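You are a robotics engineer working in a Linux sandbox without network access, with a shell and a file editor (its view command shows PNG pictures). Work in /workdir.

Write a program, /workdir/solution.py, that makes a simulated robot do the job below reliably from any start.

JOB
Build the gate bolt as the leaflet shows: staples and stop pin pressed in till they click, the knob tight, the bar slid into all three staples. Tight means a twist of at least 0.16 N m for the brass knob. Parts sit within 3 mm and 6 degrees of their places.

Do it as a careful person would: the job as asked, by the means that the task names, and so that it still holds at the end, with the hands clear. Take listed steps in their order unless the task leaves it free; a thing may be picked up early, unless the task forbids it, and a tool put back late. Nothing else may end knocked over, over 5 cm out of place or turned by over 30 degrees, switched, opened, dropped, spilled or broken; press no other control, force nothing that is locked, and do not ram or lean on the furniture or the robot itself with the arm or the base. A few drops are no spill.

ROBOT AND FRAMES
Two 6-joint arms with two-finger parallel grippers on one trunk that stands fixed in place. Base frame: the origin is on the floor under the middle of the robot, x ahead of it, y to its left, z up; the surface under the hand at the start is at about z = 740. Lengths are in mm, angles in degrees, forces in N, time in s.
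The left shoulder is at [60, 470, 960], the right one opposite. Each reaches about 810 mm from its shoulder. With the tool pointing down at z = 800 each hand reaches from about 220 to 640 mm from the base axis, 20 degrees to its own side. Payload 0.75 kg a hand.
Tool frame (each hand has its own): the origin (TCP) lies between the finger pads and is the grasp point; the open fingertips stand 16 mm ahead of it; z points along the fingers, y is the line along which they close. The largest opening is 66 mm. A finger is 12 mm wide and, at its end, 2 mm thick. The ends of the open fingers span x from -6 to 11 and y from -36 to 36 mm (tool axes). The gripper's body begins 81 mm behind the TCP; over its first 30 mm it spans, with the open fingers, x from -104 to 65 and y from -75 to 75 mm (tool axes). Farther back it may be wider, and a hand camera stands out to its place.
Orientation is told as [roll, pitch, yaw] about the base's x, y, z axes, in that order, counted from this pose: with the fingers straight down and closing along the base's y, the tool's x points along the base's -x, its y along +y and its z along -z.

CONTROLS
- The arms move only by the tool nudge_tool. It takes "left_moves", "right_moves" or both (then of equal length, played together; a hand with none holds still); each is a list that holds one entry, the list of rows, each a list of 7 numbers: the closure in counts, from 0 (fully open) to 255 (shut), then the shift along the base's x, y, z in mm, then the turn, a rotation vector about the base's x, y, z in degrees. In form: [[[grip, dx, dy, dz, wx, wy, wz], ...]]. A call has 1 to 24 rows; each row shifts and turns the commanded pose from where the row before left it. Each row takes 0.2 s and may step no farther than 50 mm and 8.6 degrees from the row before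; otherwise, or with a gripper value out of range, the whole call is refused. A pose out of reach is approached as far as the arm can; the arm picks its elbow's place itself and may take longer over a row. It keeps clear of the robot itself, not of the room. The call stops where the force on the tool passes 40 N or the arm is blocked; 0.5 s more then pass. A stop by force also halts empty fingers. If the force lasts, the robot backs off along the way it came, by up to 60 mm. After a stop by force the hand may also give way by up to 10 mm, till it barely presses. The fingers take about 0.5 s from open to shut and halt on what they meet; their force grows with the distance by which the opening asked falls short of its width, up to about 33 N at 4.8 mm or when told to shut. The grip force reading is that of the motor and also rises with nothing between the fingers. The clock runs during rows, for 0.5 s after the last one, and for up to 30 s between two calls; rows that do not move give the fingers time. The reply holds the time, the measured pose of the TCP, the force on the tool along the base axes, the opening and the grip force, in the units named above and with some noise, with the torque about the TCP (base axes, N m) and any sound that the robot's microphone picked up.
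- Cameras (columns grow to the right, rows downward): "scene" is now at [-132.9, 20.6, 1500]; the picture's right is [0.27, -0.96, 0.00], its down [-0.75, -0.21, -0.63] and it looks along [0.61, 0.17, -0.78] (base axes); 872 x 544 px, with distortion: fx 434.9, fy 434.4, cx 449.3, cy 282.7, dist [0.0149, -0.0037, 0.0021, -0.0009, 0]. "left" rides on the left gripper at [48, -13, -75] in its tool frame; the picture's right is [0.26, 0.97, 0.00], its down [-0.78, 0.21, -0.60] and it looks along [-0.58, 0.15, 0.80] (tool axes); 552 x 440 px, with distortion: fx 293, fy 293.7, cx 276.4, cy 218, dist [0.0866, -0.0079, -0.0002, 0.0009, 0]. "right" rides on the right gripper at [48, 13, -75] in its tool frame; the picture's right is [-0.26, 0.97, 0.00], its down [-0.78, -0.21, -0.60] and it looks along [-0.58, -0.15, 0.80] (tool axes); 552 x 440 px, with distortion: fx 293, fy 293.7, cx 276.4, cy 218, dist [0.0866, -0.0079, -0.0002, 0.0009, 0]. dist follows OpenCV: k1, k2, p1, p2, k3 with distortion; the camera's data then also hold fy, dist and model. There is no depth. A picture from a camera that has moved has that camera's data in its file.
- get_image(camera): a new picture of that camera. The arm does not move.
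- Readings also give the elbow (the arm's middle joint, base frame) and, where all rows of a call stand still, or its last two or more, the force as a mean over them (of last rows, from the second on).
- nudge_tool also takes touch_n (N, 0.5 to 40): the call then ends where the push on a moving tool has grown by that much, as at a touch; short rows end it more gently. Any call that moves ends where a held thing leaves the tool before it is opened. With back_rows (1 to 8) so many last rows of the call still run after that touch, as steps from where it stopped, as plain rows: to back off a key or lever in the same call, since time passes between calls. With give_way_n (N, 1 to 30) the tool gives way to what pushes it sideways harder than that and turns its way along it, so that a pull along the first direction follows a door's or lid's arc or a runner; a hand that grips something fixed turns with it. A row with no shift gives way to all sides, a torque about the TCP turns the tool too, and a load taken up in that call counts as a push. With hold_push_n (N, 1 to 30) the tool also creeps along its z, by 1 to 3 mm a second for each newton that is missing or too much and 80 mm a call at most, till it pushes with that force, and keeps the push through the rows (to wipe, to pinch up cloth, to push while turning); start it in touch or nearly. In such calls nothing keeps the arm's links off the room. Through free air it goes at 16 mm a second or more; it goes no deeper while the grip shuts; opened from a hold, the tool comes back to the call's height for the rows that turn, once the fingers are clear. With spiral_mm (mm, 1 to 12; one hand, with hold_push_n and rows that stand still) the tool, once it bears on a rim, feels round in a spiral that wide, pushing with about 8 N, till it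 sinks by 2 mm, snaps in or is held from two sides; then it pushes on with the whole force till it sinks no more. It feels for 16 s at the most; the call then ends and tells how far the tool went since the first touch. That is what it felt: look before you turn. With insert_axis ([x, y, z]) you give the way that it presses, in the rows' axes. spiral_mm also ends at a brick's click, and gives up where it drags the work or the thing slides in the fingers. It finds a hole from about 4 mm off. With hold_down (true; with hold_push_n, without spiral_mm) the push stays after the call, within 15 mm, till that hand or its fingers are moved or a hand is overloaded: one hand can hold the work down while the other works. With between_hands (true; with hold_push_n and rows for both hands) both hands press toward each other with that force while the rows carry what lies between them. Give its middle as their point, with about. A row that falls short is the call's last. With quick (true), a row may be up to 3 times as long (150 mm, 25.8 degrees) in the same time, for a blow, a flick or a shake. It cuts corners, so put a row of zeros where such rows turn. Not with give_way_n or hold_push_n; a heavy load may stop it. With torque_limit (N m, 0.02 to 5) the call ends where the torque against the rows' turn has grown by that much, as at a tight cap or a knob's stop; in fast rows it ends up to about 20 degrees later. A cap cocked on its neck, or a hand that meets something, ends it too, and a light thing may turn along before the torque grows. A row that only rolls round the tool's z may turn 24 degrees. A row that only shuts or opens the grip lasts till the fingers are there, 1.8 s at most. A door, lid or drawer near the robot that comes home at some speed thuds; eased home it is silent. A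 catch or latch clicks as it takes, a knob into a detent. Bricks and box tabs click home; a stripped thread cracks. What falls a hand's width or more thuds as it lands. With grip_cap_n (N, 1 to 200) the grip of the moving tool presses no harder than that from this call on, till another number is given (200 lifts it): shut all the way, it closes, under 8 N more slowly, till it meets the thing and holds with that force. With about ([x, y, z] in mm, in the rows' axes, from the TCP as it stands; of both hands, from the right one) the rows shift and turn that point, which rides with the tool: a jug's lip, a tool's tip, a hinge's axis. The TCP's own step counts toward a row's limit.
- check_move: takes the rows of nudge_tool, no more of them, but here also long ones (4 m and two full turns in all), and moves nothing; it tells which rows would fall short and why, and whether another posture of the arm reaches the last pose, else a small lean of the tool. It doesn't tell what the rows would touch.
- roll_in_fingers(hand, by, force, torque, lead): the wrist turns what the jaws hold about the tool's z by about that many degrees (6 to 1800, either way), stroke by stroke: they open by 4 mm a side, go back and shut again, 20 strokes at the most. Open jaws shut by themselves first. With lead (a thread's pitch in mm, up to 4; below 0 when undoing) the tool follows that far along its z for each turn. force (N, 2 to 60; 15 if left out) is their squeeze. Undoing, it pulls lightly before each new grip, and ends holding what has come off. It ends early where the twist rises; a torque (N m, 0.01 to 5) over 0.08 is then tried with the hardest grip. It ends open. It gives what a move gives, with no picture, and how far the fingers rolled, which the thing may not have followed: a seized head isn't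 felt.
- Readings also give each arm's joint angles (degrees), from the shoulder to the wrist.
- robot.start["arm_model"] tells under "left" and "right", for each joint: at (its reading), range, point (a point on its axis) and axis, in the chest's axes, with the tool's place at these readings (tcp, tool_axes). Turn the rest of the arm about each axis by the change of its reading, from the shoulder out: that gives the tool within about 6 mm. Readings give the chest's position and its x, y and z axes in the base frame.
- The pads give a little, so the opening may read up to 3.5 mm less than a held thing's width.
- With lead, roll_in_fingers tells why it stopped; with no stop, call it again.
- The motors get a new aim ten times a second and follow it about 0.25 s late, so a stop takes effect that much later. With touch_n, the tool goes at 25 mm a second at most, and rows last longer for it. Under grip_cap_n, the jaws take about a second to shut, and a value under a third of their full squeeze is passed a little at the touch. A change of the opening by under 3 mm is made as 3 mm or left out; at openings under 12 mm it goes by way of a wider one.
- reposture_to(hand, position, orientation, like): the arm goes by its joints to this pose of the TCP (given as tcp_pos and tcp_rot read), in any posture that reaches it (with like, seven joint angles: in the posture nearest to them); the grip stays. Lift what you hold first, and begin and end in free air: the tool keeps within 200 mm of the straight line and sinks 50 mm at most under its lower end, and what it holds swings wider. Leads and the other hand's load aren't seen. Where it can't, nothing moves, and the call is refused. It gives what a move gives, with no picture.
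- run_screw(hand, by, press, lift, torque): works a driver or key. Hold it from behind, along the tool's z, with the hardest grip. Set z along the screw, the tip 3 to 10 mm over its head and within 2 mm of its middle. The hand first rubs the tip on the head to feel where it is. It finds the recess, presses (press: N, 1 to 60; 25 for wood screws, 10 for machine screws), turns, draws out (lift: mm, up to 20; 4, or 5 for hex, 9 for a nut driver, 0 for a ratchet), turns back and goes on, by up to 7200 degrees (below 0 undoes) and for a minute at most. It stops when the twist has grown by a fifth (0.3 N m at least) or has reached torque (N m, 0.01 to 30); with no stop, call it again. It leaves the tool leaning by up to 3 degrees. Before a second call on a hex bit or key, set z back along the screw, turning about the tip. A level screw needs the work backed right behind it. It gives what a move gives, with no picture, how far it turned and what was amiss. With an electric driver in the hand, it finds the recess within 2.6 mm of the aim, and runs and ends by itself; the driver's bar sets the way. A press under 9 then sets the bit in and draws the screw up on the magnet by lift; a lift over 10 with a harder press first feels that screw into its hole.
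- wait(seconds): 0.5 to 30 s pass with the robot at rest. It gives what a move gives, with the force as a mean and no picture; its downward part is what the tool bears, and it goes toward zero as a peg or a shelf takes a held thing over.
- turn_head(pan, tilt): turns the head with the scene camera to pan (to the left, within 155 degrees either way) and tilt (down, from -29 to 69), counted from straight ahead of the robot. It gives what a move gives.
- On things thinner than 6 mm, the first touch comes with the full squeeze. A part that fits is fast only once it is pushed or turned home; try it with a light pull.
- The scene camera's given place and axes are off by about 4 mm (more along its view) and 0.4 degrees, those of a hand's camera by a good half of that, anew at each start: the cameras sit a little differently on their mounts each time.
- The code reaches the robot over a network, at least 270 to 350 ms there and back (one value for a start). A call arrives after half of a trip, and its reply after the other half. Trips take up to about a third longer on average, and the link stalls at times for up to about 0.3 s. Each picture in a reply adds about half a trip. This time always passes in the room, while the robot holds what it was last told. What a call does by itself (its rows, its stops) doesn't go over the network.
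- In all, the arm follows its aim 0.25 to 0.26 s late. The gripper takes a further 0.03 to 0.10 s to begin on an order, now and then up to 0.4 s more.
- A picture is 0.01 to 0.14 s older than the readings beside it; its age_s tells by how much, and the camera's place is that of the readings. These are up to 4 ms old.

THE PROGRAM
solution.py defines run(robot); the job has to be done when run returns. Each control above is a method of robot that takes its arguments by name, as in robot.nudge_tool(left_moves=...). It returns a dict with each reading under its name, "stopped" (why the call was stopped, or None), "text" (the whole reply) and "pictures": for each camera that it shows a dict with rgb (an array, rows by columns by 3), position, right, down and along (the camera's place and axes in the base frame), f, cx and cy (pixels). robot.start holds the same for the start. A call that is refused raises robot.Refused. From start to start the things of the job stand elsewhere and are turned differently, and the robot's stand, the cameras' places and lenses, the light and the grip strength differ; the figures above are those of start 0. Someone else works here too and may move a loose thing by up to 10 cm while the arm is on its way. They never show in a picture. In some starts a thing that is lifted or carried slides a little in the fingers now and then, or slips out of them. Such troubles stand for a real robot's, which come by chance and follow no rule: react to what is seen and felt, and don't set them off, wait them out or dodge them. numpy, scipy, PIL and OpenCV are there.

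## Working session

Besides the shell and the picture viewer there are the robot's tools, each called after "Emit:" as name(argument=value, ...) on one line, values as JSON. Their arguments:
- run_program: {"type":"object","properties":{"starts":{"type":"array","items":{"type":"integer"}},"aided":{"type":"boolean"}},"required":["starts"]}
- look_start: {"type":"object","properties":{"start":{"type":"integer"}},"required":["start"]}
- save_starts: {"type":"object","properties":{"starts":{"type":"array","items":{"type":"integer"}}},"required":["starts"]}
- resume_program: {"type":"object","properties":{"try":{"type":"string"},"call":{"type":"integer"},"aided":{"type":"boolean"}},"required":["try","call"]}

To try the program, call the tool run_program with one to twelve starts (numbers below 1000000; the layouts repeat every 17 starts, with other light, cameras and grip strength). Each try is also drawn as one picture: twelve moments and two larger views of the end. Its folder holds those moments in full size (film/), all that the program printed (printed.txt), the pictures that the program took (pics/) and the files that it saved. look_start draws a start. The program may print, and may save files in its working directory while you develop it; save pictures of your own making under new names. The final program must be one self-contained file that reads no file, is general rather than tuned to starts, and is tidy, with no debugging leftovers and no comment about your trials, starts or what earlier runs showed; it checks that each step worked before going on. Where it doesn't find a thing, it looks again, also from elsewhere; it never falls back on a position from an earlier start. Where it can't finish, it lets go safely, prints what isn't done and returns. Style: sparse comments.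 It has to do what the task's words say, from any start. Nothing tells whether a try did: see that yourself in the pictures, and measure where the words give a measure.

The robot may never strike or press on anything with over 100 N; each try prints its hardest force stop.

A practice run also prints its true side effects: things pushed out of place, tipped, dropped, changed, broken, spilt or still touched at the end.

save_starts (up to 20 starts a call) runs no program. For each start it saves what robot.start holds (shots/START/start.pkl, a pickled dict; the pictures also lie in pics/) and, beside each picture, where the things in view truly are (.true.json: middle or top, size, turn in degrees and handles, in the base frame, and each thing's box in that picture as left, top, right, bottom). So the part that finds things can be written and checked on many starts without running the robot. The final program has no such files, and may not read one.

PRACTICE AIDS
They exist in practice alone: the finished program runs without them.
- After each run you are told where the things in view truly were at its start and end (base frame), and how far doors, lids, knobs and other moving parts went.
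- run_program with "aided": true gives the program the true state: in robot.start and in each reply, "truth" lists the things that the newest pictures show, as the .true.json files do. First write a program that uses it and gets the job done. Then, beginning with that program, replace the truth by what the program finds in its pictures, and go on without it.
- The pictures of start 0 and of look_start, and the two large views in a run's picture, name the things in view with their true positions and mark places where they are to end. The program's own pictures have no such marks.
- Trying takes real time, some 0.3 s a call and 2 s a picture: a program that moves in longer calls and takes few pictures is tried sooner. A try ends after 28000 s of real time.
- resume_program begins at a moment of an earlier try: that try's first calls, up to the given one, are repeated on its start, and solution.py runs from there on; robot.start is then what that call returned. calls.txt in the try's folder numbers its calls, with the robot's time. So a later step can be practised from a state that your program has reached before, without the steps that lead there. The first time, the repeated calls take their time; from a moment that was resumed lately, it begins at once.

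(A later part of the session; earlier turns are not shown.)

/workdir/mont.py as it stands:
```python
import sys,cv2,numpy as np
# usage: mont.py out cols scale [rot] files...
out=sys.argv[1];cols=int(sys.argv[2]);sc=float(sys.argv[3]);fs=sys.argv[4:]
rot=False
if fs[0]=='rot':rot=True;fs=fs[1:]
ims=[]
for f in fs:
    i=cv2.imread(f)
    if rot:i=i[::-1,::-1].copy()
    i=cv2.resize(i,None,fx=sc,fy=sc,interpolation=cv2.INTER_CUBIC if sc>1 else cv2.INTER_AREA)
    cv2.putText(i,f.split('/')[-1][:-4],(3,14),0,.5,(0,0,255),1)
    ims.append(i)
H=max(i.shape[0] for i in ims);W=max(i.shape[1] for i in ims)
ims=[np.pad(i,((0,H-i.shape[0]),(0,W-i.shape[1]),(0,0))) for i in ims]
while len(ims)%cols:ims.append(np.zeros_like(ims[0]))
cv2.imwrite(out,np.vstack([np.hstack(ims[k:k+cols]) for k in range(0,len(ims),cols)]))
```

```bash
cd /workdir && cat src/h_find.py src/i_survey.py
```

```text
# What each kind is told by: material, step and range of the turns tried, size of a map cell, width of the rim compared with it.
LOOKS = {'board': ('wood', 6, 180, 4, 14), 'rack': ('wood', 6, 180, 4, 14), 'rest': ('wood', 6, 180, 3, 9),
         'back plate': ('steel', 8, 180, 3, 10), 'bar': ('steel', 4, 180, 3, 10), 'keeper plate': ('steel', 10, 180, 3, 10),
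         'knob': ('brass', 20, 360, 2, 7), 'staple': ('metal', 15, 360, 2, 6), 'pin': ('metal', 20, 360, 2, 6)}
WOOD, LEANING, SMALL = ('board', 'rack', 'rest'), ('back plate', 'keeper plate', 'bar'), ('staple', 'pin')
FLAT, ROUGH = np.array([(5, 5, 0.5, 0.3, 0.3, 6), (8, 8, 1.5, 0.3, 0.3, 8)])
SURE = {'back plate': 0.58, 'keeper plate': 0.58, 'bar': 0.6, 'knob': 0.5, 'staple': 0.45, 'pin': 0.48}


def level_grid(middle, half, cell):
    x, y = np.meshgrid(*[middle[k] + cell * np.arange(-(half[k] // cell), half[k] // cell + 1) for k in (0, 1)], indexing='ij')
    return np.stack([x, y, np.full_like(x, middle[2], float)], -1)


def matches(view, thing, middle, half, count=1, fine=1.0, lying=None):
    """The likeliest poses of a thing that lies within `half` of a point of a surface, by how it stands out from its rim."""
    material, step, span, cell, rim = LOOKS[thing.name]
    cell, lying = cell * fine, thing.lying if lying is None else lying
    size = int((thing.radius + rim + 12) / cell)
    level = middle[2] + apply(lying, thing.middle)[2]
    grid = level_grid((*middle[:2], level), np.add(half, size * cell), cell)
    uv = view.project(grid)
    seen = ~covered(view.hidden, uv.reshape(-1, 2)).reshape(grid.shape[:2])
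    if not seen.any():
        return []
    image = sample(view.maps[material], uv)
    around = [cv2.blur(a.astype(np.float32), (15, 15)) for a in (image * seen, seen)]
    image = np.where(seen, image, (around[0] + 0.02 * np.median(image[seen])) / (around[1] + 0.02)).astype(np.float32)
    eye, scores, yaws = view.eye[:3, 3], [], np.arange(0, span, step)
    for yaw in yaws:
        whole, inside = np.zeros((2, 2 * size + 1, 2 * size + 1), np.uint8)
        for X, kind in placed(thing.shape, pose(middle, (0, 0, yaw)) @ lying):
            X = eye + (X - eye) * ((level - eye[2]) / (X[:, 2:] - eye[2]))
            hull = cv2.convexHull(((X - middle)[:, 1::-1] / cell + size).astype(np.float32))[:, 0]
            paint(whole, hull)
            if kind != 'hole':
                paint(inside, hull, int(material != 'wood' or kind == 'wood'))
        ring = cv2.dilate(whole, cv2.getStructuringElement(cv2.MORPH_ELLIPSE, (2 * int(rim / cell) + 1,) * 2)) - whole
        scores.append(cv2.matchTemplate(image, (inside / inside.sum() - ring / ring.sum()).astype(np.float32), cv2.TM_CCORR))
    best, yaw, spots = np.max(scores, 0), yaws[np.argmax(scores, 0)], grid[size:-size, size:-size]
    best[~seen[size:-size, size:-size]] = 0
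    found = []
    for _ in range(count):
        k = np.unravel_index(np.argmax(best), best.shape)
        found.append((float(best[k]), pose((*spots[k][:2], middle[2]), (0, 0, yaw[k])) @ lying))
        best[norm(spots - spots[k], axis=2) < 22] = 0
    return found


def table_and_leaflet(view):
    """The outline of the table top, and the leaflet that stands on it."""
    def hull(mask, size, share, inset=0):
        mask = cv2.morphologyEx(mask.astype(np.uint8), cv2.MORPH_OPEN, np.ones((size, size)))
        blobs = cv2.findContours(mask, cv2.RETR_EXTERNAL, cv2.CHAIN_APPROX_NONE)[0]
        if not blobs:
            raise Trouble('the table and the leaflet are not in sight')
        least = share * max(map(cv2.contourArea, blobs))
        inside = np.zeros(mask.shape, np.uint8)
        paint(inside, cv2.convexHull(np.concatenate([blob for blob in blobs if cv2.contourArea(blob) >= least]))[:, 0])
        return cv2.erode(inside, np.ones((2 * inset + 1,) * 2), borderValue=0) > 0

    grid = level_grid((550, 0, TABLE), (320, 860), 4)
    green, steel, light = (sample(view.maps[name], view.project(grid)) for name in ('green', 'steel', 'light'))
    green = cv2.blur(green, (5, 5)) > 0.5 * np.percentile(green[:, 130:300], 65)
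    light -= np.median(light[green])
    top, safe = (hull(green & (light > -1), 15, 0.1, inset) for inset in (0, 5))
    outline = grid[safe][cv2.convexHull(grid[safe][:, :2].astype(np.float32), returnPoints=False)[:, 0]]
    sheet = grid[hull(top & (steel > 0.6) & (light > -0.3) & (grid[..., 0] > 560), 2, 1)]
    foot = min((turn(z=yaw) for yaw in range(-30, 31)), key=lambda M: np.ptp(np.percentile(sheet @ M[:3, 0], (0, 12))))
    X = apply(inv(foot), sheet)
    X = X[X[:, 0] < X[:, 0].min() + 25]
    y0, y1 = X[:, 1].min() - 10, X[:, 1].max() + 10
    leaflet = Thing('leaflet', [(box(0, 60, y0, y1, 0, 120), 'paper'), (box(20, 140, y0, y1, 120, 275), 'paper')])
    return outline, leaflet.at(foot @ shift(X[:, 0].min(), 0, TABLE))


def inland(outline, z):
    """How far points, given as complex numbers, lie within an outline."""
    corners = flat(outline.T)
    sides = np.roll(corners, -1) - corners
    return ((z[..., None] - corners) * sides.conj() / abs(sides)).imag.min(-1)


def spot(view, thing, middle, half):
    """The best fit of a large thing among its likeliest places."""
    likely = matches(view, thing, np.add(middle, (0, 0, 7 * (thing.name in LEANING))), half, 3 if thing.name == 'rest' else 1)
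    doubt = ROUGH * [1, 1, 3 if thing.name in LEANING else 1, 1, 1, 1]
    return max((fit([view], thing.shape, M @ turn(z=yaw), doubt, FINE) for _, M in likely for yaw in (0, 180)), key=lambda found: found.score)


def rests(thing, others):
    """Whether the table and the other things can bear a thing in its pose."""
    X = apply(thing.pose, thing.skin if thing.name in LEANING else thing.corners)
    gaps = np.min([X[:, 2] - TABLE] + [other.gaps(X) for other in others], 0)
    feet = X[gaps < 3.5, :2].astype(np.float32)
    return gaps.min() > -4 and len(feet) > 0 and cv2.pointPolygonTest(cv2.convexHull(feet), tuple(thing.centre[:2]), True) > -7


def search(views, thing, supports, near, reach=26):
    """The best fit of a thing near where it is taken to be: in any posture, on the table or on one of the supports."""
    level, leaning = [10, 10, 1, 0.5, 0.5, 15], [10, 10, 6, 12, 12, 12]
    yaws = {'back plate': (0,), 'keeper plate': (0, 90), 'bar': (0, 180)}.get(thing.name, (0, 180, 25, -25))
    starts = [(weight, nudged(M @ pose(thing.middle), np.r_[0, 0, 0, 0, 0, yaw]) @ pose(-thing.middle), level)
              for z in {TABLE} | {apply(support.pose, support.hi[0])[2] for support in supports}
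              for weight, lying in [(1, thing.lying)] + [(0.85, lying) for lying in thing.odd]
              for _, M in matches(views[0], thing, (*thing.centre[:2], z), (reach, reach), 1, 0.5, lying) for yaw in yaws]
    if supports or thing.name in LEANING:
        starts += [(0.92 * weight, M @ turn(x=roll), leaning) for weight, M, _ in starts + [(1, thing.pose, None)]
                   for roll in ((0, 25, -25, 45, -45) if thing.name == 'bar' and M[2, 2] > 0.9 else (0,))]
    else:
        starts.append((0.98, thing.pose, level))
    fits = [(weight, fit(views, thing.showing(M), M, doubt)) for weight, M, doubt in starts]
    merit = lambda pair: pair[0] * pair[1].score * (1 if rests(thing.at(pair[1].pose), near) else 0.75)
    if supports or thing.name in LEANING:
        best = max(fits, key=merit)[1].pose
        fits += [(0.92, fit(views, thing.showing(best), best @ turn(z=yaw), leaning)) for yaw in yaws[:1 + (thing.name in LEANING)]]
    return max(fits, key=merit)[1]


PARKED = {hand: shift(250, -480 * SIDE[hand], 1050) @ DOWN for hand in SIDE}
MIDDLE, HALF = np.array([470, 50, TABLE]), (220, 680)


class Survey:
    """Keeps track of where everything is."""

    def __init__(self, robot):
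        self.robot, self.cal, self.random, self.sounds = robot, Calibration(), np.random.default_rng(0), []
        self.arms = self.left, self.right = [Arm(robot, hand, self.cal, self.sounds) for hand in SIDE]
        self.builder = self.left
        self.things, self.lost, self.board, self.table, self.surveyed = [ROBOT], [], None, None, False

    def named(self, name):
        return [thing for thing in self.things if thing.name == name]

    def besides(self, thing):
        return [other for other in self.things if other is not thing]

    def free_space(self, X, things):
        """How far points on the table stay from the things and from its edge."""
        return min(clearance(X, things, table=False), 7 + inland(self.table, flat(X.T)).min() / 3)

    def park(self, arm):
        if gap(arm.tool, PARKED[arm.hand])[0] > 60:
            arm.travel(PARKED[arm.hand], self.things)

    def use(self, arm):
        self.park(self.right if arm is self.left else self.left)
        return arm

    def nearer_arm(self, point):
        if norm((point - shoulder(self.builder.hand))[:2]) < 640:
            return self.builder
        return self.left if point[1] > 0 else self.right

    def overview(self):
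        for arm in self.arms:
            self.park(arm)
        view = View(self.robot.get_image(camera='scene')['pictures']['scene'])
        view.camera, view.state, view.eye = 'scene', view.told, self.cal.eye('scene', view.told)[0]
        return view.without([(apply(arm.tool, np.r_[BODY, finger_points(66)]), 'metal') for arm in self.arms], 6)

    def headroom(self, M):
        X = spread(M, np.r_[BODY, finger_points(66)])
        return min(clearance(X, self.things) - 30, X[:, 2].min() - TABLE - 55)

    def look_from(self, arm, M):
        if M is None:
            raise Trouble('there is no place to look from')
        self.use(arm).open_to(66)
        arm.travel(M, self.things)
        return arm.look()

    def view_of(self, arm, point, distances=(190, 230, 290, 360), unlike=(), along=-EZ, spots=None):
        """A picture of a point and of the spots around it, as nearly along a direction as the arm allows
        and from another side than the views in `unlike`."""
        spots = point[None] if spots is None else spots
        blocks = [(inv(thing.pose), thing.shape[0][0]) for thing in self.named('board') + self.named('rack') if thing.distance(point[None]) > 0]

        def bound(M):
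            ease = arm.ease(M)
            if ease <= 0:
                return ease
            sight = point - apply(M, MOUNT[arm.hand][:3, 3])
            novelty = min([30] + [angle(sight, point - view.eye[:3, 3]) for view in unlike]) / 30
            return (min(ease, 12) * novelty * (distances[0] / norm(sight)) ** 1.5 * (1 - angle(sight, along) / 100)
                    * (0.1 + arm.sees(M, spots)) ** 4 / (1 + norm(arm.solve(M) - arm.q) / 600))

        def exact(M):
            eye = apply(M, MOUNT[arm.hand][:3, 3])
            behind = sum(shaded(apply(A, eye), apply(A, spots + 4 * EZ), [block]).mean() for A, block in blocks)
            return min(self.headroom(M), bound(M) / (1 + 4 * behind))

        poses = [aimed(arm.hand, point, d, yaw, lean, tilt)
                 for yaw in range(0, 360, 30) for lean in (0, 20, -20) for tilt in range(-45, 46, 15) for d in distances]
        return self.look_from(arm, best_of(poses, bound, exact))

    def telling_view(self, arm, things):
        """The view of one of the things that tells most about the arm's errors, and how much that is."""
        options = []
        for _ in range(900):
            thing = things[self.random.integers(len(things))]
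            x, distance, *angles = self.random.uniform((-60, 170, -180, -30, -55), (60, 340, 180, 30, 55))
            point = apply(thing.pose, thing.middle + x * EX)
            M = aimed(arm.hand, point, distance, *angles)
            if arm.ease(M) > 8 and angle(point - apply(M, MOUNT[arm.hand][:3, 3]), -EZ) < 55:
                options.append((self.cal.surprise(arm.hand, arm.solve(M), thing.mark) * (1 - distance / 1000), thing, M))
        return best_of(options, lambda option: option[0], lambda option: 100 * self.headroom(option[2]))

    def sight_mark(self, view, thing):
        """Fits a thing in a view whose camera is still in doubt, and learns from it."""
        guess = thing.pose if thing.mark is None else self.cal.mark(thing.mark)
        if thing.mark is None:
            starts = [M @ turn(z=yaw) for M in (matches(view, thing, [*guess[:2, 3], TABLE], (70, 70))[0][1], guess) for yaw in (0, 180)]
            doubt = np.diag([10, 10, 6, 2, 2, 3]) ** 2
        else:
            starts, doubt = [guess], self.cal.expect(view, thing.mark)
        fits = []
        while len(fits) < 20 and (not fits or len(fits) % len(starts) or max(found.score for found in fits) < 0.82):
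            M = starts[len(fits) % len(starts)]
            start = nudged(M, self.random.multivariate_normal(np.zeros(6), doubt) * (len(fits) >= len(starts)))
            fits.append(fit([view], thing.shape, M, [30, 30, 30, 8, 8, 8], WIDE if len(fits) or doubt[0, 0] > 9 else NEAR, start))
        found = max(fits, key=lambda found: found.score)
        if found.score < 0.7 or found.count < 90:
            return False
        if thing.mark is None:
            thing.mark = self.cal.new_mark(pose((*found.pose[:2, 3], TABLE), (0, 0, heading(found.pose[:, 0]))) @ thing.lying)
        else:
            miss = np.r_[found.pose[:3, 3] - guess[:3, 3], rotvec(found.pose[:3, :3] @ guess[:3, :3].T)]
            if miss @ solve(doubt + inv(found.weight + 1e-6 * np.eye(6)), miss) > 70:
                return False
        self.cal.add(view, thing.mark, found)
        thing.pose = self.cal.mark(thing.mark)
        return True

    def calibrate(self, arm, things, count):
        for thing in things:
            views = []
            while thing.mark is None:
                if len(views) == 3:
                    raise Trouble(f'the {thing.name} is not where it was')
                views.append(self.view_of(arm, thing.centre, (290, 340, 400), views))
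                self.sight_mark(views[-1], thing)
        misses = 0
        while count:
            choice = self.telling_view(arm, things)
            if choice is None or misses == 3:
                raise Trouble(f'the {arm.hand} camera does not see the {things[0].name} as expected')
            seen = self.sight_mark(self.look_from(arm, choice[2]), choice[1])
            count, misses = count - seen, 0 if seen else misses + 1
        for thing in things:
            thing.pose = self.cal.mark(thing.mark)

    def bare(self, view, things, wood=True):
        """The view with the things, or just their darker pieces, and all beyond the table hidden."""
        view = view.without([piece for thing in things if thing is not ROBOT for piece in thing.solid if wood or piece[1] != 'wood'], 4)
        view.hidden |= 1 - cv2.erode(view.mask([(self.table, 'green')]), np.ones((5, 5), np.uint8))
        return view

    def lay_out(self, view):
        """Takes the places of the larger things from the scene camera's view."""
        self.table, leaflet = table_and_leaflet(view)
        self.things = [ROBOT, leaflet] + [thing for thing in self.things if thing.mark is not None]
        for name in ('board', 'rack', 'rest', 'back plate', 'bar', 'keeper plate', 'knob'):
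            if not self.named(name):
                known = [thing for thing in self.things if thing.name != 'rest']
                self.things.append(KINDS[name].at(spot(self.bare(view, known), KINDS[name], MIDDLE, HALF).pose))
        self.board = self.named('board')[0]

    def survey(self):
        self.robot.turn_head(pan=5, tilt=55)
        self.cal.__init__()
        self.things, self.lost = [ROBOT], []
        self.lay_out(self.overview())
        rack = self.named('rack')[0]
        self.calibrate(self.left, [self.board], 6)
        self.calibrate(self.right, [rack, self.board], 7)
        view = self.overview()
        for thing in (self.board, rack):
            self.sight_mark(view, thing)
        self.lay_out(view.seen_from(self.cal.eye('scene', view.told)[0]))
        self.lost = [KINDS[name].at(rack.pose @ KINDS[name].lying) for name in ('staple', 'staple', 'staple', 'pin')]
        self.surveyed = True

    def examine(self, guess, others):
        """What lies at the place of a guess, as the two best lit of a few views show it."""
        arm, views = self.nearer_arm(guess.centre), []
        supports = [thing for thing in others if thing.name in WOOD and thing.distance(apply(guess.pose, guess.skin)) < 15]
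        near = [thing for thing in others if thing.distance(guess.centre[None], 200) < 200]
        gloom = lambda view: view.gloom(guess.centre)
        while len(views) < 2 or (len(views) < 4 and guess.name in SMALL and sorted(map(gloom, views))[1] > 0.6):
            views.append(self.view_of(arm, guess.centre, unlike=views, spots=guess.surroundings()))
        views = sorted(views, key=gloom)[:2]
        for thing in supports:
            found = fit([view.without(guess.solid) for view in views], thing.shape, thing.pose, FLAT / (1 if thing.mark is None else 2))
            if found.score > 0.5:
                thing.pose = found.pose
        if guess.name == 'knob':
            supports += [thing for thing in near if thing.name == 'bar' and thing.distance(guess.centre[None]) < 30]
        else:
            views = [view.without([piece for thing in near if thing.name not in WOOD for piece in thing.solid]) for view in views]
        best, top = None, 0
        for name in SMALL if guess.name in SMALL else (guess.name,):
            kind = KINDS[name]
            found = search(views, kind.at(guess.pose if name == guess.name else pose((*guess.centre[:2], TABLE)) @ kind.lying), supports, near)
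            seen = kind.at(found.pose)
            if found.score > SURE[name] and found.count > 60 and found.score * found.count ** 0.5 > top:
                if name not in SMALL or np.mean([view.contrast(seen.solid) for view in views]) > 0.4:
                    best, top = seen, found.score * found.count ** 0.5
        if best and best.name == 'bar':
            best.pose = self.find_bore(arm, best, views)
        return best

    def find_bore(self, arm, bar, views):
        """The bar's pose, told from those that look alike by its bore. A bore that is not seen is underneath."""
        def evidence(option):
            M, slid = option
            if M[2, 2] < -0.4:
                return -abs(slid)
            slant = lambda view: angle(view.eye[:3, 3] - bar.centre, M[:3, 2])
            if min(map(slant, views)) > 62 and len(views) < 5:
                views.append(self.view_of(arm, bar.centre, along=-M[:3, 2] - 0.6 * EZ))
            view = min(views, key=slant)
            score = fit([view], BORE, M, [2, 2, 1, 0.5, 0.5, 0.5], FINE).score
            return (score - 0.4 - 0.06 * abs(slid) ** 0.5) * max(np.cos(slant(view) * RAD), 0.1)

        return max(((bar.pose @ turn(x=roll) @ turn(z=yaw) @ shift(slid), slid)
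                    for roll in (0, 180) for yaw in (0, 180) for slid in (0, 6, -6, 12, -12, 17, -17)), key=evidence)[0]

    def lookouts(self, point):
        """Views in which to look for something last known at a point, each with the area it covers and whether to leave out the wood."""
        wide = lambda p: (self.view_of(self.nearer_arm(p), p, (300, 350, 420)), p, (170, 170))
        views = [wide(np.r_[point[:2], TABLE])]
        yield *views[0], True
        views.append((self.overview(), MIDDLE, HALF))
        yield *views[1], True
        for view in views:
            yield *view, False
        for p in sorted(level_grid(MIDDLE - 20 * EX, (150, 600), 150).reshape(-1, 3), key=lambda p: norm(p - point)):
            yield *wide(p), True

    def seek(self, *hunches):
        """Looks for the lost parts until all are found."""
        tried, lookouts = [], self.lookouts(self.lost[-1].centre) if self.lost else ()
        for view, middle, half, wood in lookouts:
            clues = [(score, KINDS[name].at(M)) for name in sorted({part.name for part in self.lost})
                     for score, M in matches(self.bare(view, self.things, wood), KINDS[name], middle, half, 5) if score > 0.33]
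            for guess in [guess for _, guess in sorted(clues, key=lambda clue: -clue[0])] + list(hunches):
                if any(norm(guess.centre - point) < reach for point, reach in tried):
                    continue
                seen = self.examine(guess, self.things)
                tried.append((seen.centre, seen.radius + 10) if seen else (guess.centre, 14))
                part = next((part for part in self.lost if seen and part.name == seen.name), None)
                if part and all(norm(seen.centre - other.centre) > 12 for other in self.named(part.name)):
                    part.pose = seen.pose
                    self.lost.remove(part)
                    self.things.append(part)
                if not self.lost:
                    return
        if self.lost:
            raise Trouble(f'the {self.lost[0].name} is nowhere to be seen')

    def locate(self, part):
        seen = self.examine(part, self.besides(part))
        if seen and seen.name == part.name:
            part.pose = seen.pose
        else:
            self.things.remove(part)
            self.lost.append(part)
            self.seek()

    def confirm(self, view, part):
        found = fit([view], part.showing(part.pose), part.pose, FLAT)
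        if found.score < 0.6 * SURE[part.name]:
            raise Trouble(f'the {part.name} has moved')
        if found.score > SURE[part.name] - 0.08:
            part.pose = found.pose

    def see_board(self, *views):
        found = fit(views, self.board.shape, self.board.pose, [2, 2, 0.6, 0.15, 0.15, 0.6])
        if found.score < 0.4:
            self.board.mark = None
            raise Trouble('the board has moved')
        self.board.pose = found.pose

    def find_board(self, arm, views=0):
        self.board.mark = None
        self.calibrate(arm, [self.board], views)

    def review(self):
        """Checks with the scene camera that the wooden things are still where they were."""
        view = self.overview()
        for thing in [thing for thing in self.things if thing.name in WOOD]:
            clear = self.bare(view, [other for other in self.besides(thing) if other.name != 'rest'])
            stayed, found = fit([clear], thing.shape, thing.pose, ROUGH, FINE), spot(clear, thing, (*thing.centre[:2], TABLE), (130, 130))
            M = min((found.pose, found.pose @ turn(z=180)), key=lambda M: gap(M, thing.pose)[1])
            if found.score > stayed.score - 0.03 and max(gap(M, thing.pose) / np.array([10, 4])) > 1:
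                thing.pose, thing.mark = M, None
        if self.board.mark is None:
            self.find_board(self.nearer_arm(self.board.centre), 2)
```

```bash
cd /workdir && W=170 ./L 053_start91 'open_to|travel|send|settle' | head -150; ls runs/053_start91 | head -50
```

```text
##### find_the_board 0 t 0.0 real 0 cpu 1
=== ck find_the_board 0
  6-6 sight_mark View board[547 -19 759] => True 
      fit[16]x4 s=0.90 n=219 d= [ -9.6 -11.9 13. -4.3 1.3 1.5]
  9-9 sight_mark View board[547 -19 759] => False 
      fit[16]x20 s=0.64 n=228 d= [ 7. 7.1 -2.5 -1. -0.9 -0.8]
  11-11 sight_mark View board[551 -17 759] => True 
      fit[16]x1 s=0.96 n=224 d= [6.6 2.2 3.3 0.3 0.1 0.2]
  14-14 sight_mark View board[550 -14 759] => True 
      fit[16]x1 s=0.94 n=282 d= [-0.9 4.4 -2.4 -0. -0.5 0.2]
  17-17 sight_mark View board[550 -14 759] => True 
      fit[16]x1 s=0.95 n=229 d= [-0.2 0.4 -0.5 -0. 0.1 0.1]
  20-20 sight_mark View board[550 -14 759] => True 
      fit[16]x1 s=0.91 n=169 d= [ 0.4 0.3 -0.1 0.1 0.2 0.1]
  22-22 sight_mark View board[550 -14 759] => True 
      fit[16]x20 s=0.81 n=199 d= [-0.4 -0.5 0.4 -2. -1.1 -0.5]
  24-24 sight_mark View board[550 -14 759] => True 
      fit[16]x1 s=0.95 n=275 d= [0.5 0.4 0.5 0. 0.1 0.2]
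4-24 calibrate left 6 cpu3.7
  28-28 sight_mark View rack[ 305 -133 752] => True 
      fit[9]x4 s=1.00 n=184 d= [-14. -16.5 -2.6 -1.9 1.4 2.5]
  31-31 sight_mark View board[550 -15 759] => True 
      fit[16]x1 s=0.90 n=155 d= [ 0.7 -9.5 -0.9 -1. 0.6 0.8]
  33-33 sight_mark View rack[ 309 -124 752] => True 
      fit[9]x1 s=0.98 n=230 d= [ 2.4 5. -1.8 0.4 0.9 -0.5]
  36-36 sight_mark View board[550 -17 759] => True 
      fit[16]x1 s=0.90 n=234 d= [ 0.2 -1.9 -0.2 0.1 0.5 -0. ]
  38-38 sight_mark View rack[ 312 -122 752] => True 
      fit[9]x1 s=0.99 n=163 d= [ 0.5 0.6 -0.3 -0. -0.2 -0.1]
  40-40 sight_mark View board[550 -17 759] => True 
      fit[16]x1 s=0.96 n=230 d= [-0.6 0.6 0.2 0.1 -0.2 0.1]
  43-43 sight_mark View rack[ 312 -122 752] => True 
      fit[9]x1 s=0.93 n=184 d= [ 0.1 0.6 0.3 0. 0.3 -0. ]
  46-46 sight_mark View rack[ 311 -123 752] => True 
      fit[9]x1 s=0.94 n=179 d= [-1. 0.5 -0.1 -0.1 0.2 -0. ]
24-46 calibrate right (rack[ 311 -123 752],board[550 -17 759]) 7 cpu3.4
49-49 sight_mark View board[550 -17 759] => False 
    fit[16]x20 s=0.61 n=201 d= [ 3.7 -10.1 -0. 0.2 0.4 -0.7]
49-49 sight_mark View rack[ 311 -123 752] => True 
    fit[9]x1 s=0.97 n=124 d= [ 0.5 -5.8 2.1 0.9 0. -0.2]

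##### find_the_parts 49 t 76.6 real 67 cpu 10
=== ck find_the_parts 49
49 > seek
  51-56 examine staple[417 -45 747] => staple[417 -45 747] 
      fit[5]x18 s=0.75 n=215 d= [ 0.1 0.1 0.1 0. -0.1 2.7]
      fit[2]x18 s=0.41 n=95 d= [ -1.2 1.2 -0.1 0. -0. -18. ]
  56-61 examine pin[ 357 -123 748] cpu2.3
      fit[9]x69 s=0.91 n=322 d= [ 0.2 -0.3 0.1 -0.1 0. 0.1]
      fit[5]x69 s=0.39 n=141 d= [ 1.5 2.4 -8.9 3. -9.4 5.8]
      fit[2]x69 s=0.42 n=103 d= [ -0.3 0. -3.2 0.9 9.6 -18.1]
  63-67 examine pin[394 128 748] => staple[387 120 747] 
      fit[5]x18 s=0.77 n=216 d= [ -1.8 -2.8 0.3 0. -0. -31.4]
      fit[2]x18 s=0.31 n=98 d= [-2.9 0.8 -0. 0. 0. 4.9]
  67-75 examine staple[314 84 747] => staple[313 86 747] 
      fit[5]x18 s=0.56 n=191 d= [-0.5 1.9 0.4 0. -0. -1.5]
      fit[2]x18 s=0.41 n=69 d= [ -0.8 2.3 -0.2 0. 0. -16.2]
  75-82 examine pin[479 -97 748] cpu3.1
      fit[16]x69 s=0.95 n=287 d= [ 0.2 -1.3 -0. 0. 0. -0. ]
      fit[5]x69 s=0.32 n=143 d= [ 5. 3.1 0.2 -3. -5.1 16.7]
      fit[2]x69 s=0.34 n=103 d= [-0. 0. -0.2 -0.5 -0.3 0.3]
  82-88 examine pin[471 -73 748] cpu2.7
      fit[16]x69 s=0.95 n=369 d= [-0.2 0.2 0.1 -0. 0. -0. ]
      fit[5]x69 s=0.27 n=148 d= [1.9 0.1 4. 3.2 6.3 6.5]
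      fit[2]x69 s=0.18 n=94 d= [ -2.2 -1.2 1.8 -3.1 2. -12.8]
  88-92 examine pin[ 282 -184 748] cpu2.4
      fit[9]x69 s=0.87 n=343 d= [ 0.1 0.1 -0.1 0. -0. -0.1]
      fit[5]x69 s=0.44 n=165 d= [ -2.3 3.3 -3.9 -11.5 -0.7 -24. ]
      fit[2]x69 s=0.21 n=91 d= [-1.9 0.6 2.8 -0.9 0.3 2.7]
  92-98 examine pin[ 284 -232 748] cpu3.1
      fit[9]x69 s=0.99 n=190 d= [ 0. -0. 0. 0. 0. 0.]
      fit[5]x69 s=0.34 n=149 d= [ 0.6 -6.1 0.9 1.4 1.4 0. ]
      fit[2]x69 s=0.15 n=97 d= [-5.5 1.2 4.5 0.6 -1.4 6.7]
  98-104 examine pin[ 282 -112 748] cpu2.1
      fit[9]x69 s=0.92 n=362 d= [-0.2 0.2 -0.3 0. 0. -0.1]
      fit[5]x69 s=0.28 n=173 d= [ -2.7 1.9 -2.8 1.9 -12. 0.9]
      fit[2]x69 s=0.22 n=112 d= [ 2.2 1.8 0.4 -0. 0. -11.2]
  104-110 examine pin[ 282 -162 748] cpu2.5
      fit[9]x69 s=0.89 n=399 d= [0.4 0. 0.2 0. 0. 0.1]
      fit[5]x69 s=0.30 n=166 d= [-0.5 -0.3 -5.1 -4.6 -6. 0.1]
      fit[2]x69 s=0.27 n=93 d= [ 4.5 -5.9 -1.1 -5.1 1.3 2.1]
  110-118 examine pin[282 -62 748] cpu2.5
      fit[9]x69 s=0.92 n=282 d= [-0.4 -0.1 -0. -0. 0. -0. ]
      fit[5]x69 s=0.39 n=172 d= [ -3.7 -1.1 -1.9 0.6 2.4 -24.2]
      fit[2]x69 s=0.25 n=101 d= [-1. -0.1 -4. 6.6 -1.1 -4.4]
  159-166 examine pin[662 298 748] => staple[670 297 758] cpu2.9
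      fit[5]x18 s=0.63 n=62 d= [ 1.8 -2.5 0.8 -0. -0. 3.9]
      fit[2]x18 s=0.50 n=33 d= [ 1.8 -0.6 0. -0. -0. 13.9]
49-193 seek => !! the pin is nowhere to be seen cpu33.7
TROUBLE 193 find_the_parts the pin is nowhere to be seen
193 > recover
  193 > let_go left
  193-194 let_go 
  194 > let_go right
  194-195 let_go 
  195-197 review 
      fit[16]x13 s=0.61 n=201 d= [ 0.7 2.4 -0.2 0. 0. -2.7]
      fit[9]x13 s=0.98 n=124 d= [-0. 0. -0. 0. -0. -0.2]
      fit[6]x13 s=0.98 n=56 d= [ 0.1 0. -0.2 -0. 0. 0. ]
  197 > seek pin[ 311 -123 748]
    199-203 examine pin[ 357 -123 748] cpu2.0
        fit[9]x69 s=0.92 n=275 d= [-0.1 0.1 0. 0.1 0.1 -0.1]
        fit[5]x69 s=0.37 n=142 d= [ 1. -1.6 0.8 1.1 3. -13. ]
        fit[2]x69 s=0.37 n=95 d= [ -0.8 0.3 0.1 0. 0. -12.5]
    203-207 examine pin[ 311 -123 748] cpu1.8
        fit[9]x69 s=0.95 n=326 d= [ 0. -0.4 0.2 -0. -0. 0.1]
        fit[5]x69 s=0.29 n=143 d= [ 5.9 2.6 -5.6 2.6 -0.8 11. ]
        fit[2]x69 s=0.36 n=94 d= [-0.3 -1. -5. 3.1 -2.9 0.8]
    209-213 examine pin[477 -95 748] cpu2.4
        fit[16]x69 s=0.95 n=304 d= [-0. -0.4 -0.2 0.1 -0. 0. ]
        fit[5]x69 s=0.23 n=175 d= [ 2. 0.8 4.7 5. -11. -3.8]
        fit[2]x69 s=0.21 n=90 d= [-1. 0.7 -2.5 2.1 -2.4 4.8]
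    213-219 examine pin[282 -60 748] cpu2.3
        fit[9]x69 s=0.87 n=278 d= [ 0. 0.4 -0. -0. -0. 0. ]
        fit[5]x69 s=0.37 n=168 d= [ -3.6 0.6 -1.8 -6.7 1. -23.9]
        fit[2]x69 s=0.24 n=101 d= [-1. -3.9 -7.3 7.5 -2.8 26.3]
    219-225 examine pin[ 284 -230 748] cpu2.7
        fit[9]x69 s=0.96 n=278 d= [ 0.5 -0.1 -0. -0. -0. -0. ]
        fit[5]x69 s=0.32 n=160 d= [-5.4 0.6 -8.9 1.3 -2.3 0.4]
        fit[2]x69 s=0.21 n=112 d= [-0.2 0.3 -3.4 -1.6 0.8 -1.4]
    225-231 examine pin[ 284 -208 748] cpu3.4
        fit[9]x69 s=0.97 n=218 d= [-0.4 -0.3 0.1 -0. 0. 0.1]
        fit[5]x69 s=0.39 n=152 d= [ 0.4 -0.1 0.9 0.3 0.7 -0.3]
        fit[2]x69 s=0.17 n=97 d= [-1.2 4.2 1.8 0.2 0.2 0.2]
    231-235 examine pin[ 282 -170 748] cpu2.5
        fit[9]x69 s=0.95 n=319 d= [-0. 0.2 -0. 0. 0. -0. ]
        fit[5]x69 s=0.34 n=154 d= [ -4.8 2.2 -13.8 -3.3 -1.3 12.9]
        fit[2]x69 s=0.35 n=100 d= [-1. -0.6 -0.1 -0. -0. 11.4]
    235-241 examine pin[ 282 -110 748] cpu2.2
        fit[9]x69 s=0.89 n=324 d= [ 0.1 0. -0.1 0. 0. -0.1]
        fit[5]x69 s=0.40 n=170 d= [ -3.9 -0.8 -0.7 0. 0. -24.2]
        fit[2]x69 s=0.30 n=101 d= [-1.6 -1.1 -5.3 1.4 -0.8 -2.6]
    283-293 examine pin[660 296 748] 
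        fit[5]x18 s=0.13 n=87 d= [ 2.8 -5.6 0. -0. 0. -2.7]
        fit[2]x18 s=0.53 n=41 d= [ 3.3 0.1 -0.1 0. 0. -16.2]
    293-299 examine pin[444 198 748] 
        fit[5]x18 s=0.60 n=93 d= [ 0.9 -9.9 0.1 -0. 0. 10.4]
        fit[2]x18 s=0.33 n=64 d= [ 2.8 -4.3 0.1 -0. -0. 15.2]
  197-325 seek => !! the pin is nowhere to be seen cpu29.7
193-325 recover => !! the pin is nowhere to be seen cpu30.2
325 > recover
  325 > let_go left
  325-326 let_go 
  326 > let_go right
  326-327 let_go 
  327-329 review 
      fit[16]x13 s=0.61 n=201 d= [ 0.7 -1.2 -0.2 0. 0. -2.7]
      fit[9]x13 s=0.97 n=124 d= [-4.1 0.1 -0.2 0. -0. 0.3]
      fit[6]x13 s=1.00 n=55 d= [ 0.2 -0. -0.2 -0. 0. 0.1]
calls.txt
ck_end.pkl
ck_find_the_board.pkl
ck_find_the_parts.pkl
f0006_sight_mark0.jpg
f0009_sight_mark0.jpg
f0011_sight_mark0.jpg
f0014_sight_mark0.jpg
f0017_sight_mark0.jpg
f0020_sight_mark0.jpg
f0022_sight_mark0.jpg
f0024_sight_mark0.jpg
f0028_sight_mark0.jpg
f0031_sight_mark0.jpg
f0033_sight_mark0.jpg
f0036_sight_mark0.jpg
f0038_sight_mark0.jpg
f0040_sight_mark0.jpg
f0043_sight_mark0.jpg
f0046_sight_mark0.jpg
f0049_sight_mark0.jpg
f0056_examine0.jpg
f0056_examine1.jpg
f0061_examine0.jpg
f0061_examine1.jpg
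f0067_examine0.jpg
f0067_examine1.jpg
f0075_examine0.jpg
f0075_examine1.jpg
f0082_examine0.jpg
f0082_examine1.jpg
f0088_examine0.jpg
f0088_examine1.jpg
f0092_examine0.jpg
f0092_examine1.jpg
f0098_examine0.jpg
f0098_examine1.jpg
f0104_examine0.jpg
f0104_examine1.jpg
f0110_examine0.jpg
f0110_examine1.jpg
f0118_examine0.jpg
f0118_examine1.jpg
f0166_examine0.jpg
f0166_examine1.jpg
f0197_review0.jpg
f0203_examine0.jpg
f0203_examine1.jpg
f0207_examine0.jpg
f0207_examine1.jpg
```

```bash
cd /workdir && python3 mont.py v/a.png 2 1 runs/053_start91/f0061_examine0.jpg runs/053_start91/f0061_examine1.jpg runs/053_start91/f0203_examine0.jpg runs/053_start91/f0203_examine1.jpg; cat dev.py | head -150; ls runs/053_start91/v00* | head
```

```text
import sys,pickle,glob,time,json,os
for _f in sorted(glob.glob('/workdir/src/*.py')): exec(compile(open(_f).read(),_f,'exec'))
np.set_printoptions(precision=2,suppress=True,linewidth=170)
def log(*a):
    with open('log.txt','a') as f: print(*a,file=f)
def draw(v,shape,z=2,im=None,col=(0,0,255),M=np.eye(4)):
    if im is None:im=cv2.resize((255*(v.rgb[:,:,::-1]/255)**.75).astype(np.uint8),None,fx=z,fy=z,interpolation=cv2.INTER_CUBIC)
    for u in v.outline(shape,M)[1]:cv2.circle(im,tuple(np.round(((u+.5)*z-.5)*8).astype(int)),5,col,-1,cv2.LINE_AA,3)
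    return im
def cut(im,uv,z,w,h=None):
    h=h or w;return cv2.getRectSubPix(im,(w,h),(float(uv[0]*z),float(uv[1]*z)))
def sheet(ims,cols,out='/workdir/v/a.png'):
    ims=list(ims)
    H=max(i.shape[0] for i in ims);W=max(i.shape[1] for i in ims)
    ims=[np.pad(i,((0,H-i.shape[0]),(0,W-i.shape[1]),(0,0))) for i in ims]
    while len(ims)%cols:ims.append(np.zeros_like(ims[0]))
    cv2.imwrite(out,np.vstack([np.hstack(ims[k:k+cols]) for k in range(0,len(ims),cols)]))
def pack(v):
    return dict(rgb=v.rgb,position=v.told[:3,3],right=v.told[:3,0],down=v.told[:3,1],along=v.told[:3,2],f=v.K[0,0],fy=v.K[1,1],cx=v.K[0,2],cy=v.K[1,2],dist=v.dist,extra={k:getattr(v,k) for k in ('camera','state','eye','opening','tool','hidden') if hasattr(v,k)})
def unpack(p):
    v=View(p);v.__dict__.update(p.get('extra',{}));return v
def roughmask(v):
    m=((v.maps['steel']>.6)&(v.maps['light']<np.percentile(v.maps['light'],2)+1.1)).astype(np.uint8);t=np.zeros_like(m)
    for poly in ([(0,110),(180,110),(180,170),(20,440),(0,440)],[(320,195),(335,162),(380,165),(552,260),(552,440),(380,440)]):
        p=np.array(poly)
        if v.camera=='right':p=p*[-1,1]+[552,0]
        cv2.fillPoly(t,[p],1)
    v.hidden=cv2.dilate(m&t,np.ones((7,7),np.uint8));return v
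class Counted:
    def __init__(s,r,n=0):s.r=r;s.n=n;s.start=r.start;s.Refused=r.Refused
    def __getattr__(s,k):
        if k.startswith('__') or k in('r','truth','last'):raise AttributeError(k)
        f=getattr(s.r,k)
        def g(**a):
            s.n+=1;r=f(**a);s.last=r
            if isinstance(r,dict) and r.get('truth'):s.truth=r['truth']
            return r
        return g
    def __getstate__(s):return {'n':s.n}
    def __setstate__(s,d):s.__dict__.update(d)

KIND={'oak show board':BOARD,'back plate':BACK,'keeper plate':KEEPER,'slide bar':BAR,'guide staple':STAPLE,'brass knob':KNOB,'stop pin':PIN,'plate rest':REST,'staple rack':RACK}
NAME={'oak show board':'board','back plate':'back plate','keeper plate':'keeper plate','slide bar':'bar','guide staple':'staple','brass knob':'knob','stop pin':'pin','plate rest':'rest','staple rack':'rack'}
def from_truth(t):
    n=t['name'];c=np.array(t['centre'],float);Z=turn(z=t['yaw'])
    if n=='leaflet':return None
    if n in('guide staple','brass knob','stop pin'):M=pose(c)@Z@turn(y=90)@shift(z={'g':-1.1,'b':-12.8,'s':-5}[n[0]])
    elif n=='oak show board':M=pose([c[0],c[1],768])@Z
    elif n=='slide bar':M=pose(c)@Z
    else:M=pose(c)@Z@shift(z=-t['size'][2]/2)
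    return KINDS[NAME[n]].at(M)
def snap(a,name):
    v=a.look();pickle.dump(pack(v),open(f'view_{name}.pkl','wb'));return v
def show(a,tag=''):
    r=a.reply;h=a.hand
    log(tag,'tip',apply(a.tool,TIP),'F',np.array(r[h+'_wrist_force']),'M',np.array(r[h+'_moment']),'o',a.opening,'g',r[h+'_grasp_force'],'t',r['t'],'stop',r['stopped'])
def save(name,robot,*state):pickle.dump((robot.n,state),open(f'ck_{name}.pkl','wb'));log('ck',name,robot.n)
def tru(robot,name):
    return [(t['centre'],t['yaw'],t['tilt'],t['foot_top_z']) for t in robot.truth if name in t['name']]
def film(a,name,shapes=()):
    v=snap(a,name);im=draw(v,[],2)
    for s in shapes:im=draw(v,s,2,im)
    cv2.imwrite(f'f_{name}.png',im);return v

def best(a,cands):
    return max(cands,key=lambda c:min(a.ease(c[0]),25)-c[1])[0]
def sound(a):
    t=[l for l in a.reply['text'].split('\n') if not l.startswith(('left','right','chest','head','t:'))]
    if t:log('   TEXT',t)
def load(robot,path):
    n,state=pickle.load(open('/workdir/runs/'+path+'.pkl','rb'));state[0].place_bases();return (Counted(robot,n),*state)
def resume_arm(robot,h,cal):
    a=Arm(robot,h,cal);a.grip=int(np.clip(255*(1-a.opening/65.9),0,255)) if robot.start[h+'_grasp_force']<10 else 255;return a

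# ---- tracing
import traceback
_fit=fit;TR={'job_step':'','n':0,'depth':0,'fits':[],'job':None}
def fit(views,shape,guess,spread,reaches=NEAR,start=None):
    f=_fit(views,shape,guess,spread,reaches,start);TR['fits'].append((views,shape,guess,f));TR['fits']=TR['fits'][-200:];return f
def brief(x):
    if isinstance(x,Arm):return x.hand
    if isinstance(x,Thing):return x.name+str(np.round(x.centre).astype(int))
    if isinstance(x,Grip):return f'grip(z{np.round(x.pose[:3,2],2)},o{x.opening:.0f},w{x.weight:.2f})'
    if isinstance(x,np.ndarray) and x.shape==(4,4):return f'@{np.round(x[:3,3],1)}'
    if isinstance(x,np.ndarray):return str(np.round(x,1)) if x.size<8 else '[..]'
    if isinstance(x,list) and len(x)>4:return ''
    if isinstance(x,(tuple,list)):return '('+','.join(map(brief,x[:4]))+')'
    if isinstance(x,(float,np.floating)):return f'{x:.2f}'
    if isinstance(x,(int,str,bool,np.bool_)) or x is None:return str(x)
    return type(x).__name__
def traced(cls,name,pics=False,after=None):
    if not hasattr(cls,name):return
    f=getattr(cls,name)
    def g(self,*a,**k):
        n0=self.robot.n;ind='  '*TR['depth'];t0=time.process_time()
        if pics:TR['fits']=[]
        if name=='see_board' and TR['depth']>0 and not pics:return f(self,*a,**k)
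        if name in HEAD:log(f'{ind}{n0} > {name}',*map(brief,a))
        TR['depth']+=1;r=None
        try:
            r=f(self,*a,**k);return r
        except Trouble as e:
            r='!! '+str(e);raise
        finally:
            TR['depth']-=1;dt=time.process_time()-t0
            if self.robot.n>n0 or name not in('park','open_to'):log(f'{ind}{n0}-{self.robot.n} {name}',*([] if name in HEAD else map(brief,a)),'=>',brief(r),after(self,a,k) if after else '',f'cpu{dt:.1f}' if dt>1.5 else '')
            if pics and TR['fits']:
                by={}
                for x in TR['fits']:
                    key=(len(x[1]),id(x[0][0].rgb))
                    if key not in by or x[3].score>=by[key][3].score:by[key]=x
                ims={}
                for vs,sh,gs,ft in by.values():
                    log(f'{ind}    fit[{len(sh)}]x{len(TR["fits"])} s={ft.score:.2f} n={ft.count} d=',np.r_[ft.pose[:3,3]-gs[:3,3],rotvec(ft.pose[:3,:3]@gs[:3,:3].T)].round(1))
                    for v in vs:ims[id(v.rgb)]=draw(v,sh,1.5,ims.get(id(v.rgb)),M=ft.pose)
                for j,im in enumerate(ims.values()):cv2.imwrite(f'f{self.robot.n:04d}_{name}{j}.jpg',im)
                pickle.dump([([pack(v) for v in vs],sh,gs,ft.pose) for vs,sh,gs,ft in by.values()],open(f'v{self.robot.n:04d}_{name}.pkl','wb'))
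    g.__name__=name;setattr(cls,name,g)
HEAD=('pick','move','fetch','insert','press','put_down','pull','slide','recover','seek','make_room','turn_over','drag','tighten','let_go')
for _n in HEAD+('plan_move','park','turn_knob','unthread','choose_builder','calibrate'):traced(Job,_n)
for _n in('examine','confirm','sight','see_bar','knob_height','sight_mark','review','find_bore'):traced(Job,_n,True)
_sb=Job.see_board
def _sb2(job,*v):
    B=job.board.pose;_sb(job,*v);log('  '*TR['depth'],'see_board s=%.2f'%TR['fits'][-1][3].score,untwist(inv(B)@job.board.pose).round(1))
Job.see_board=_sb2
def _miss(a,ar,k):
    pt=k.get('point',next((x for x in ar[1:] if isinstance(x,np.ndarray)),TIP));return f"miss {a.miss(ar[0],pt).round(1)} F{a.reply[a.hand+'_wrist_force']}"
traced(Arm,'settle',after=_miss);traced(Arm,'creep',after=_miss);traced(Arm,'travel',after=lambda a,ar,k:f'q{a.q.round(0)} t{a.reply["t"]}')
traced(Arm,'shove');traced(Arm,'open_to',after=lambda a,ar,k:f'o={a.opening}')
_read=Arm.read
def _r(a,reply):
    n=len(a.sounds);_read(a,reply)
    if a.sounds[n:] or reply.get('stopped'):log('      ***',a.robot.n,a.sounds[n:],reply.get('stopped'))
Arm.read=_r
def keep(job,name):
    pickle.dump(job,open(f'ck_{name}.pkl','wb'));log('=== ck',name,job.robot.n)
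Job.set_knob=Job.g=None
def restore(robot,path):
    job=pickle.load(open('/workdir/runs/'+path+'.pkl','rb'));job.robot.__init__(robot,job.robot.n)
    for t in job.things+job.lost+[a.part for a in(job.left,job.right) if a.part]:
        if t.name in KINDS and t.name not in WOOD:t.__dict__.update(KINDS[t.name].at(t.pose).__dict__)
    job.__dict__.setdefault('shunned',collections.deque(maxlen=4))
    job.__dict__.setdefault('surveyed',job.todo[0][0]!='find the board')
    for a in job.arms:
        if not hasattr(a,'field'):a.field=View(job.robot.get_image(camera=a.hand)['pictures'][a.hand]).seen_from(MOUNT[a.hand]).without(fingers(66),4)
    job.things=[ROBOT if t.name=='robot' else t for t in job.things]
    return job
def truth(job,*names):
    job.robot.get_image(camera='scene')
    log('TRUTH',[(t['name'],t['centre'],t['yaw'],t['tilt'],t['foot_top_z']) for t in job.robot.truth if any(n in t['name'] for n in names)])
runs/053_start91/v0006_sight_mark.pkl
runs/053_start91/v0009_sight_mark.pkl
runs/053_start91/v0011_sight_mark.pkl
runs/053_start91/v0014_sight_mark.pkl
runs/053_start91/v0017_sight_mark.pkl
runs/053_start91/v0020_sight_mark.pkl
runs/053_start91/v0022_sight_mark.pkl
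runs/053_start91/v0024_sight_mark.pkl
runs/053_start91/v0028_sight_mark.pkl
runs/053_start91/v0031_sight_mark.pkl
```

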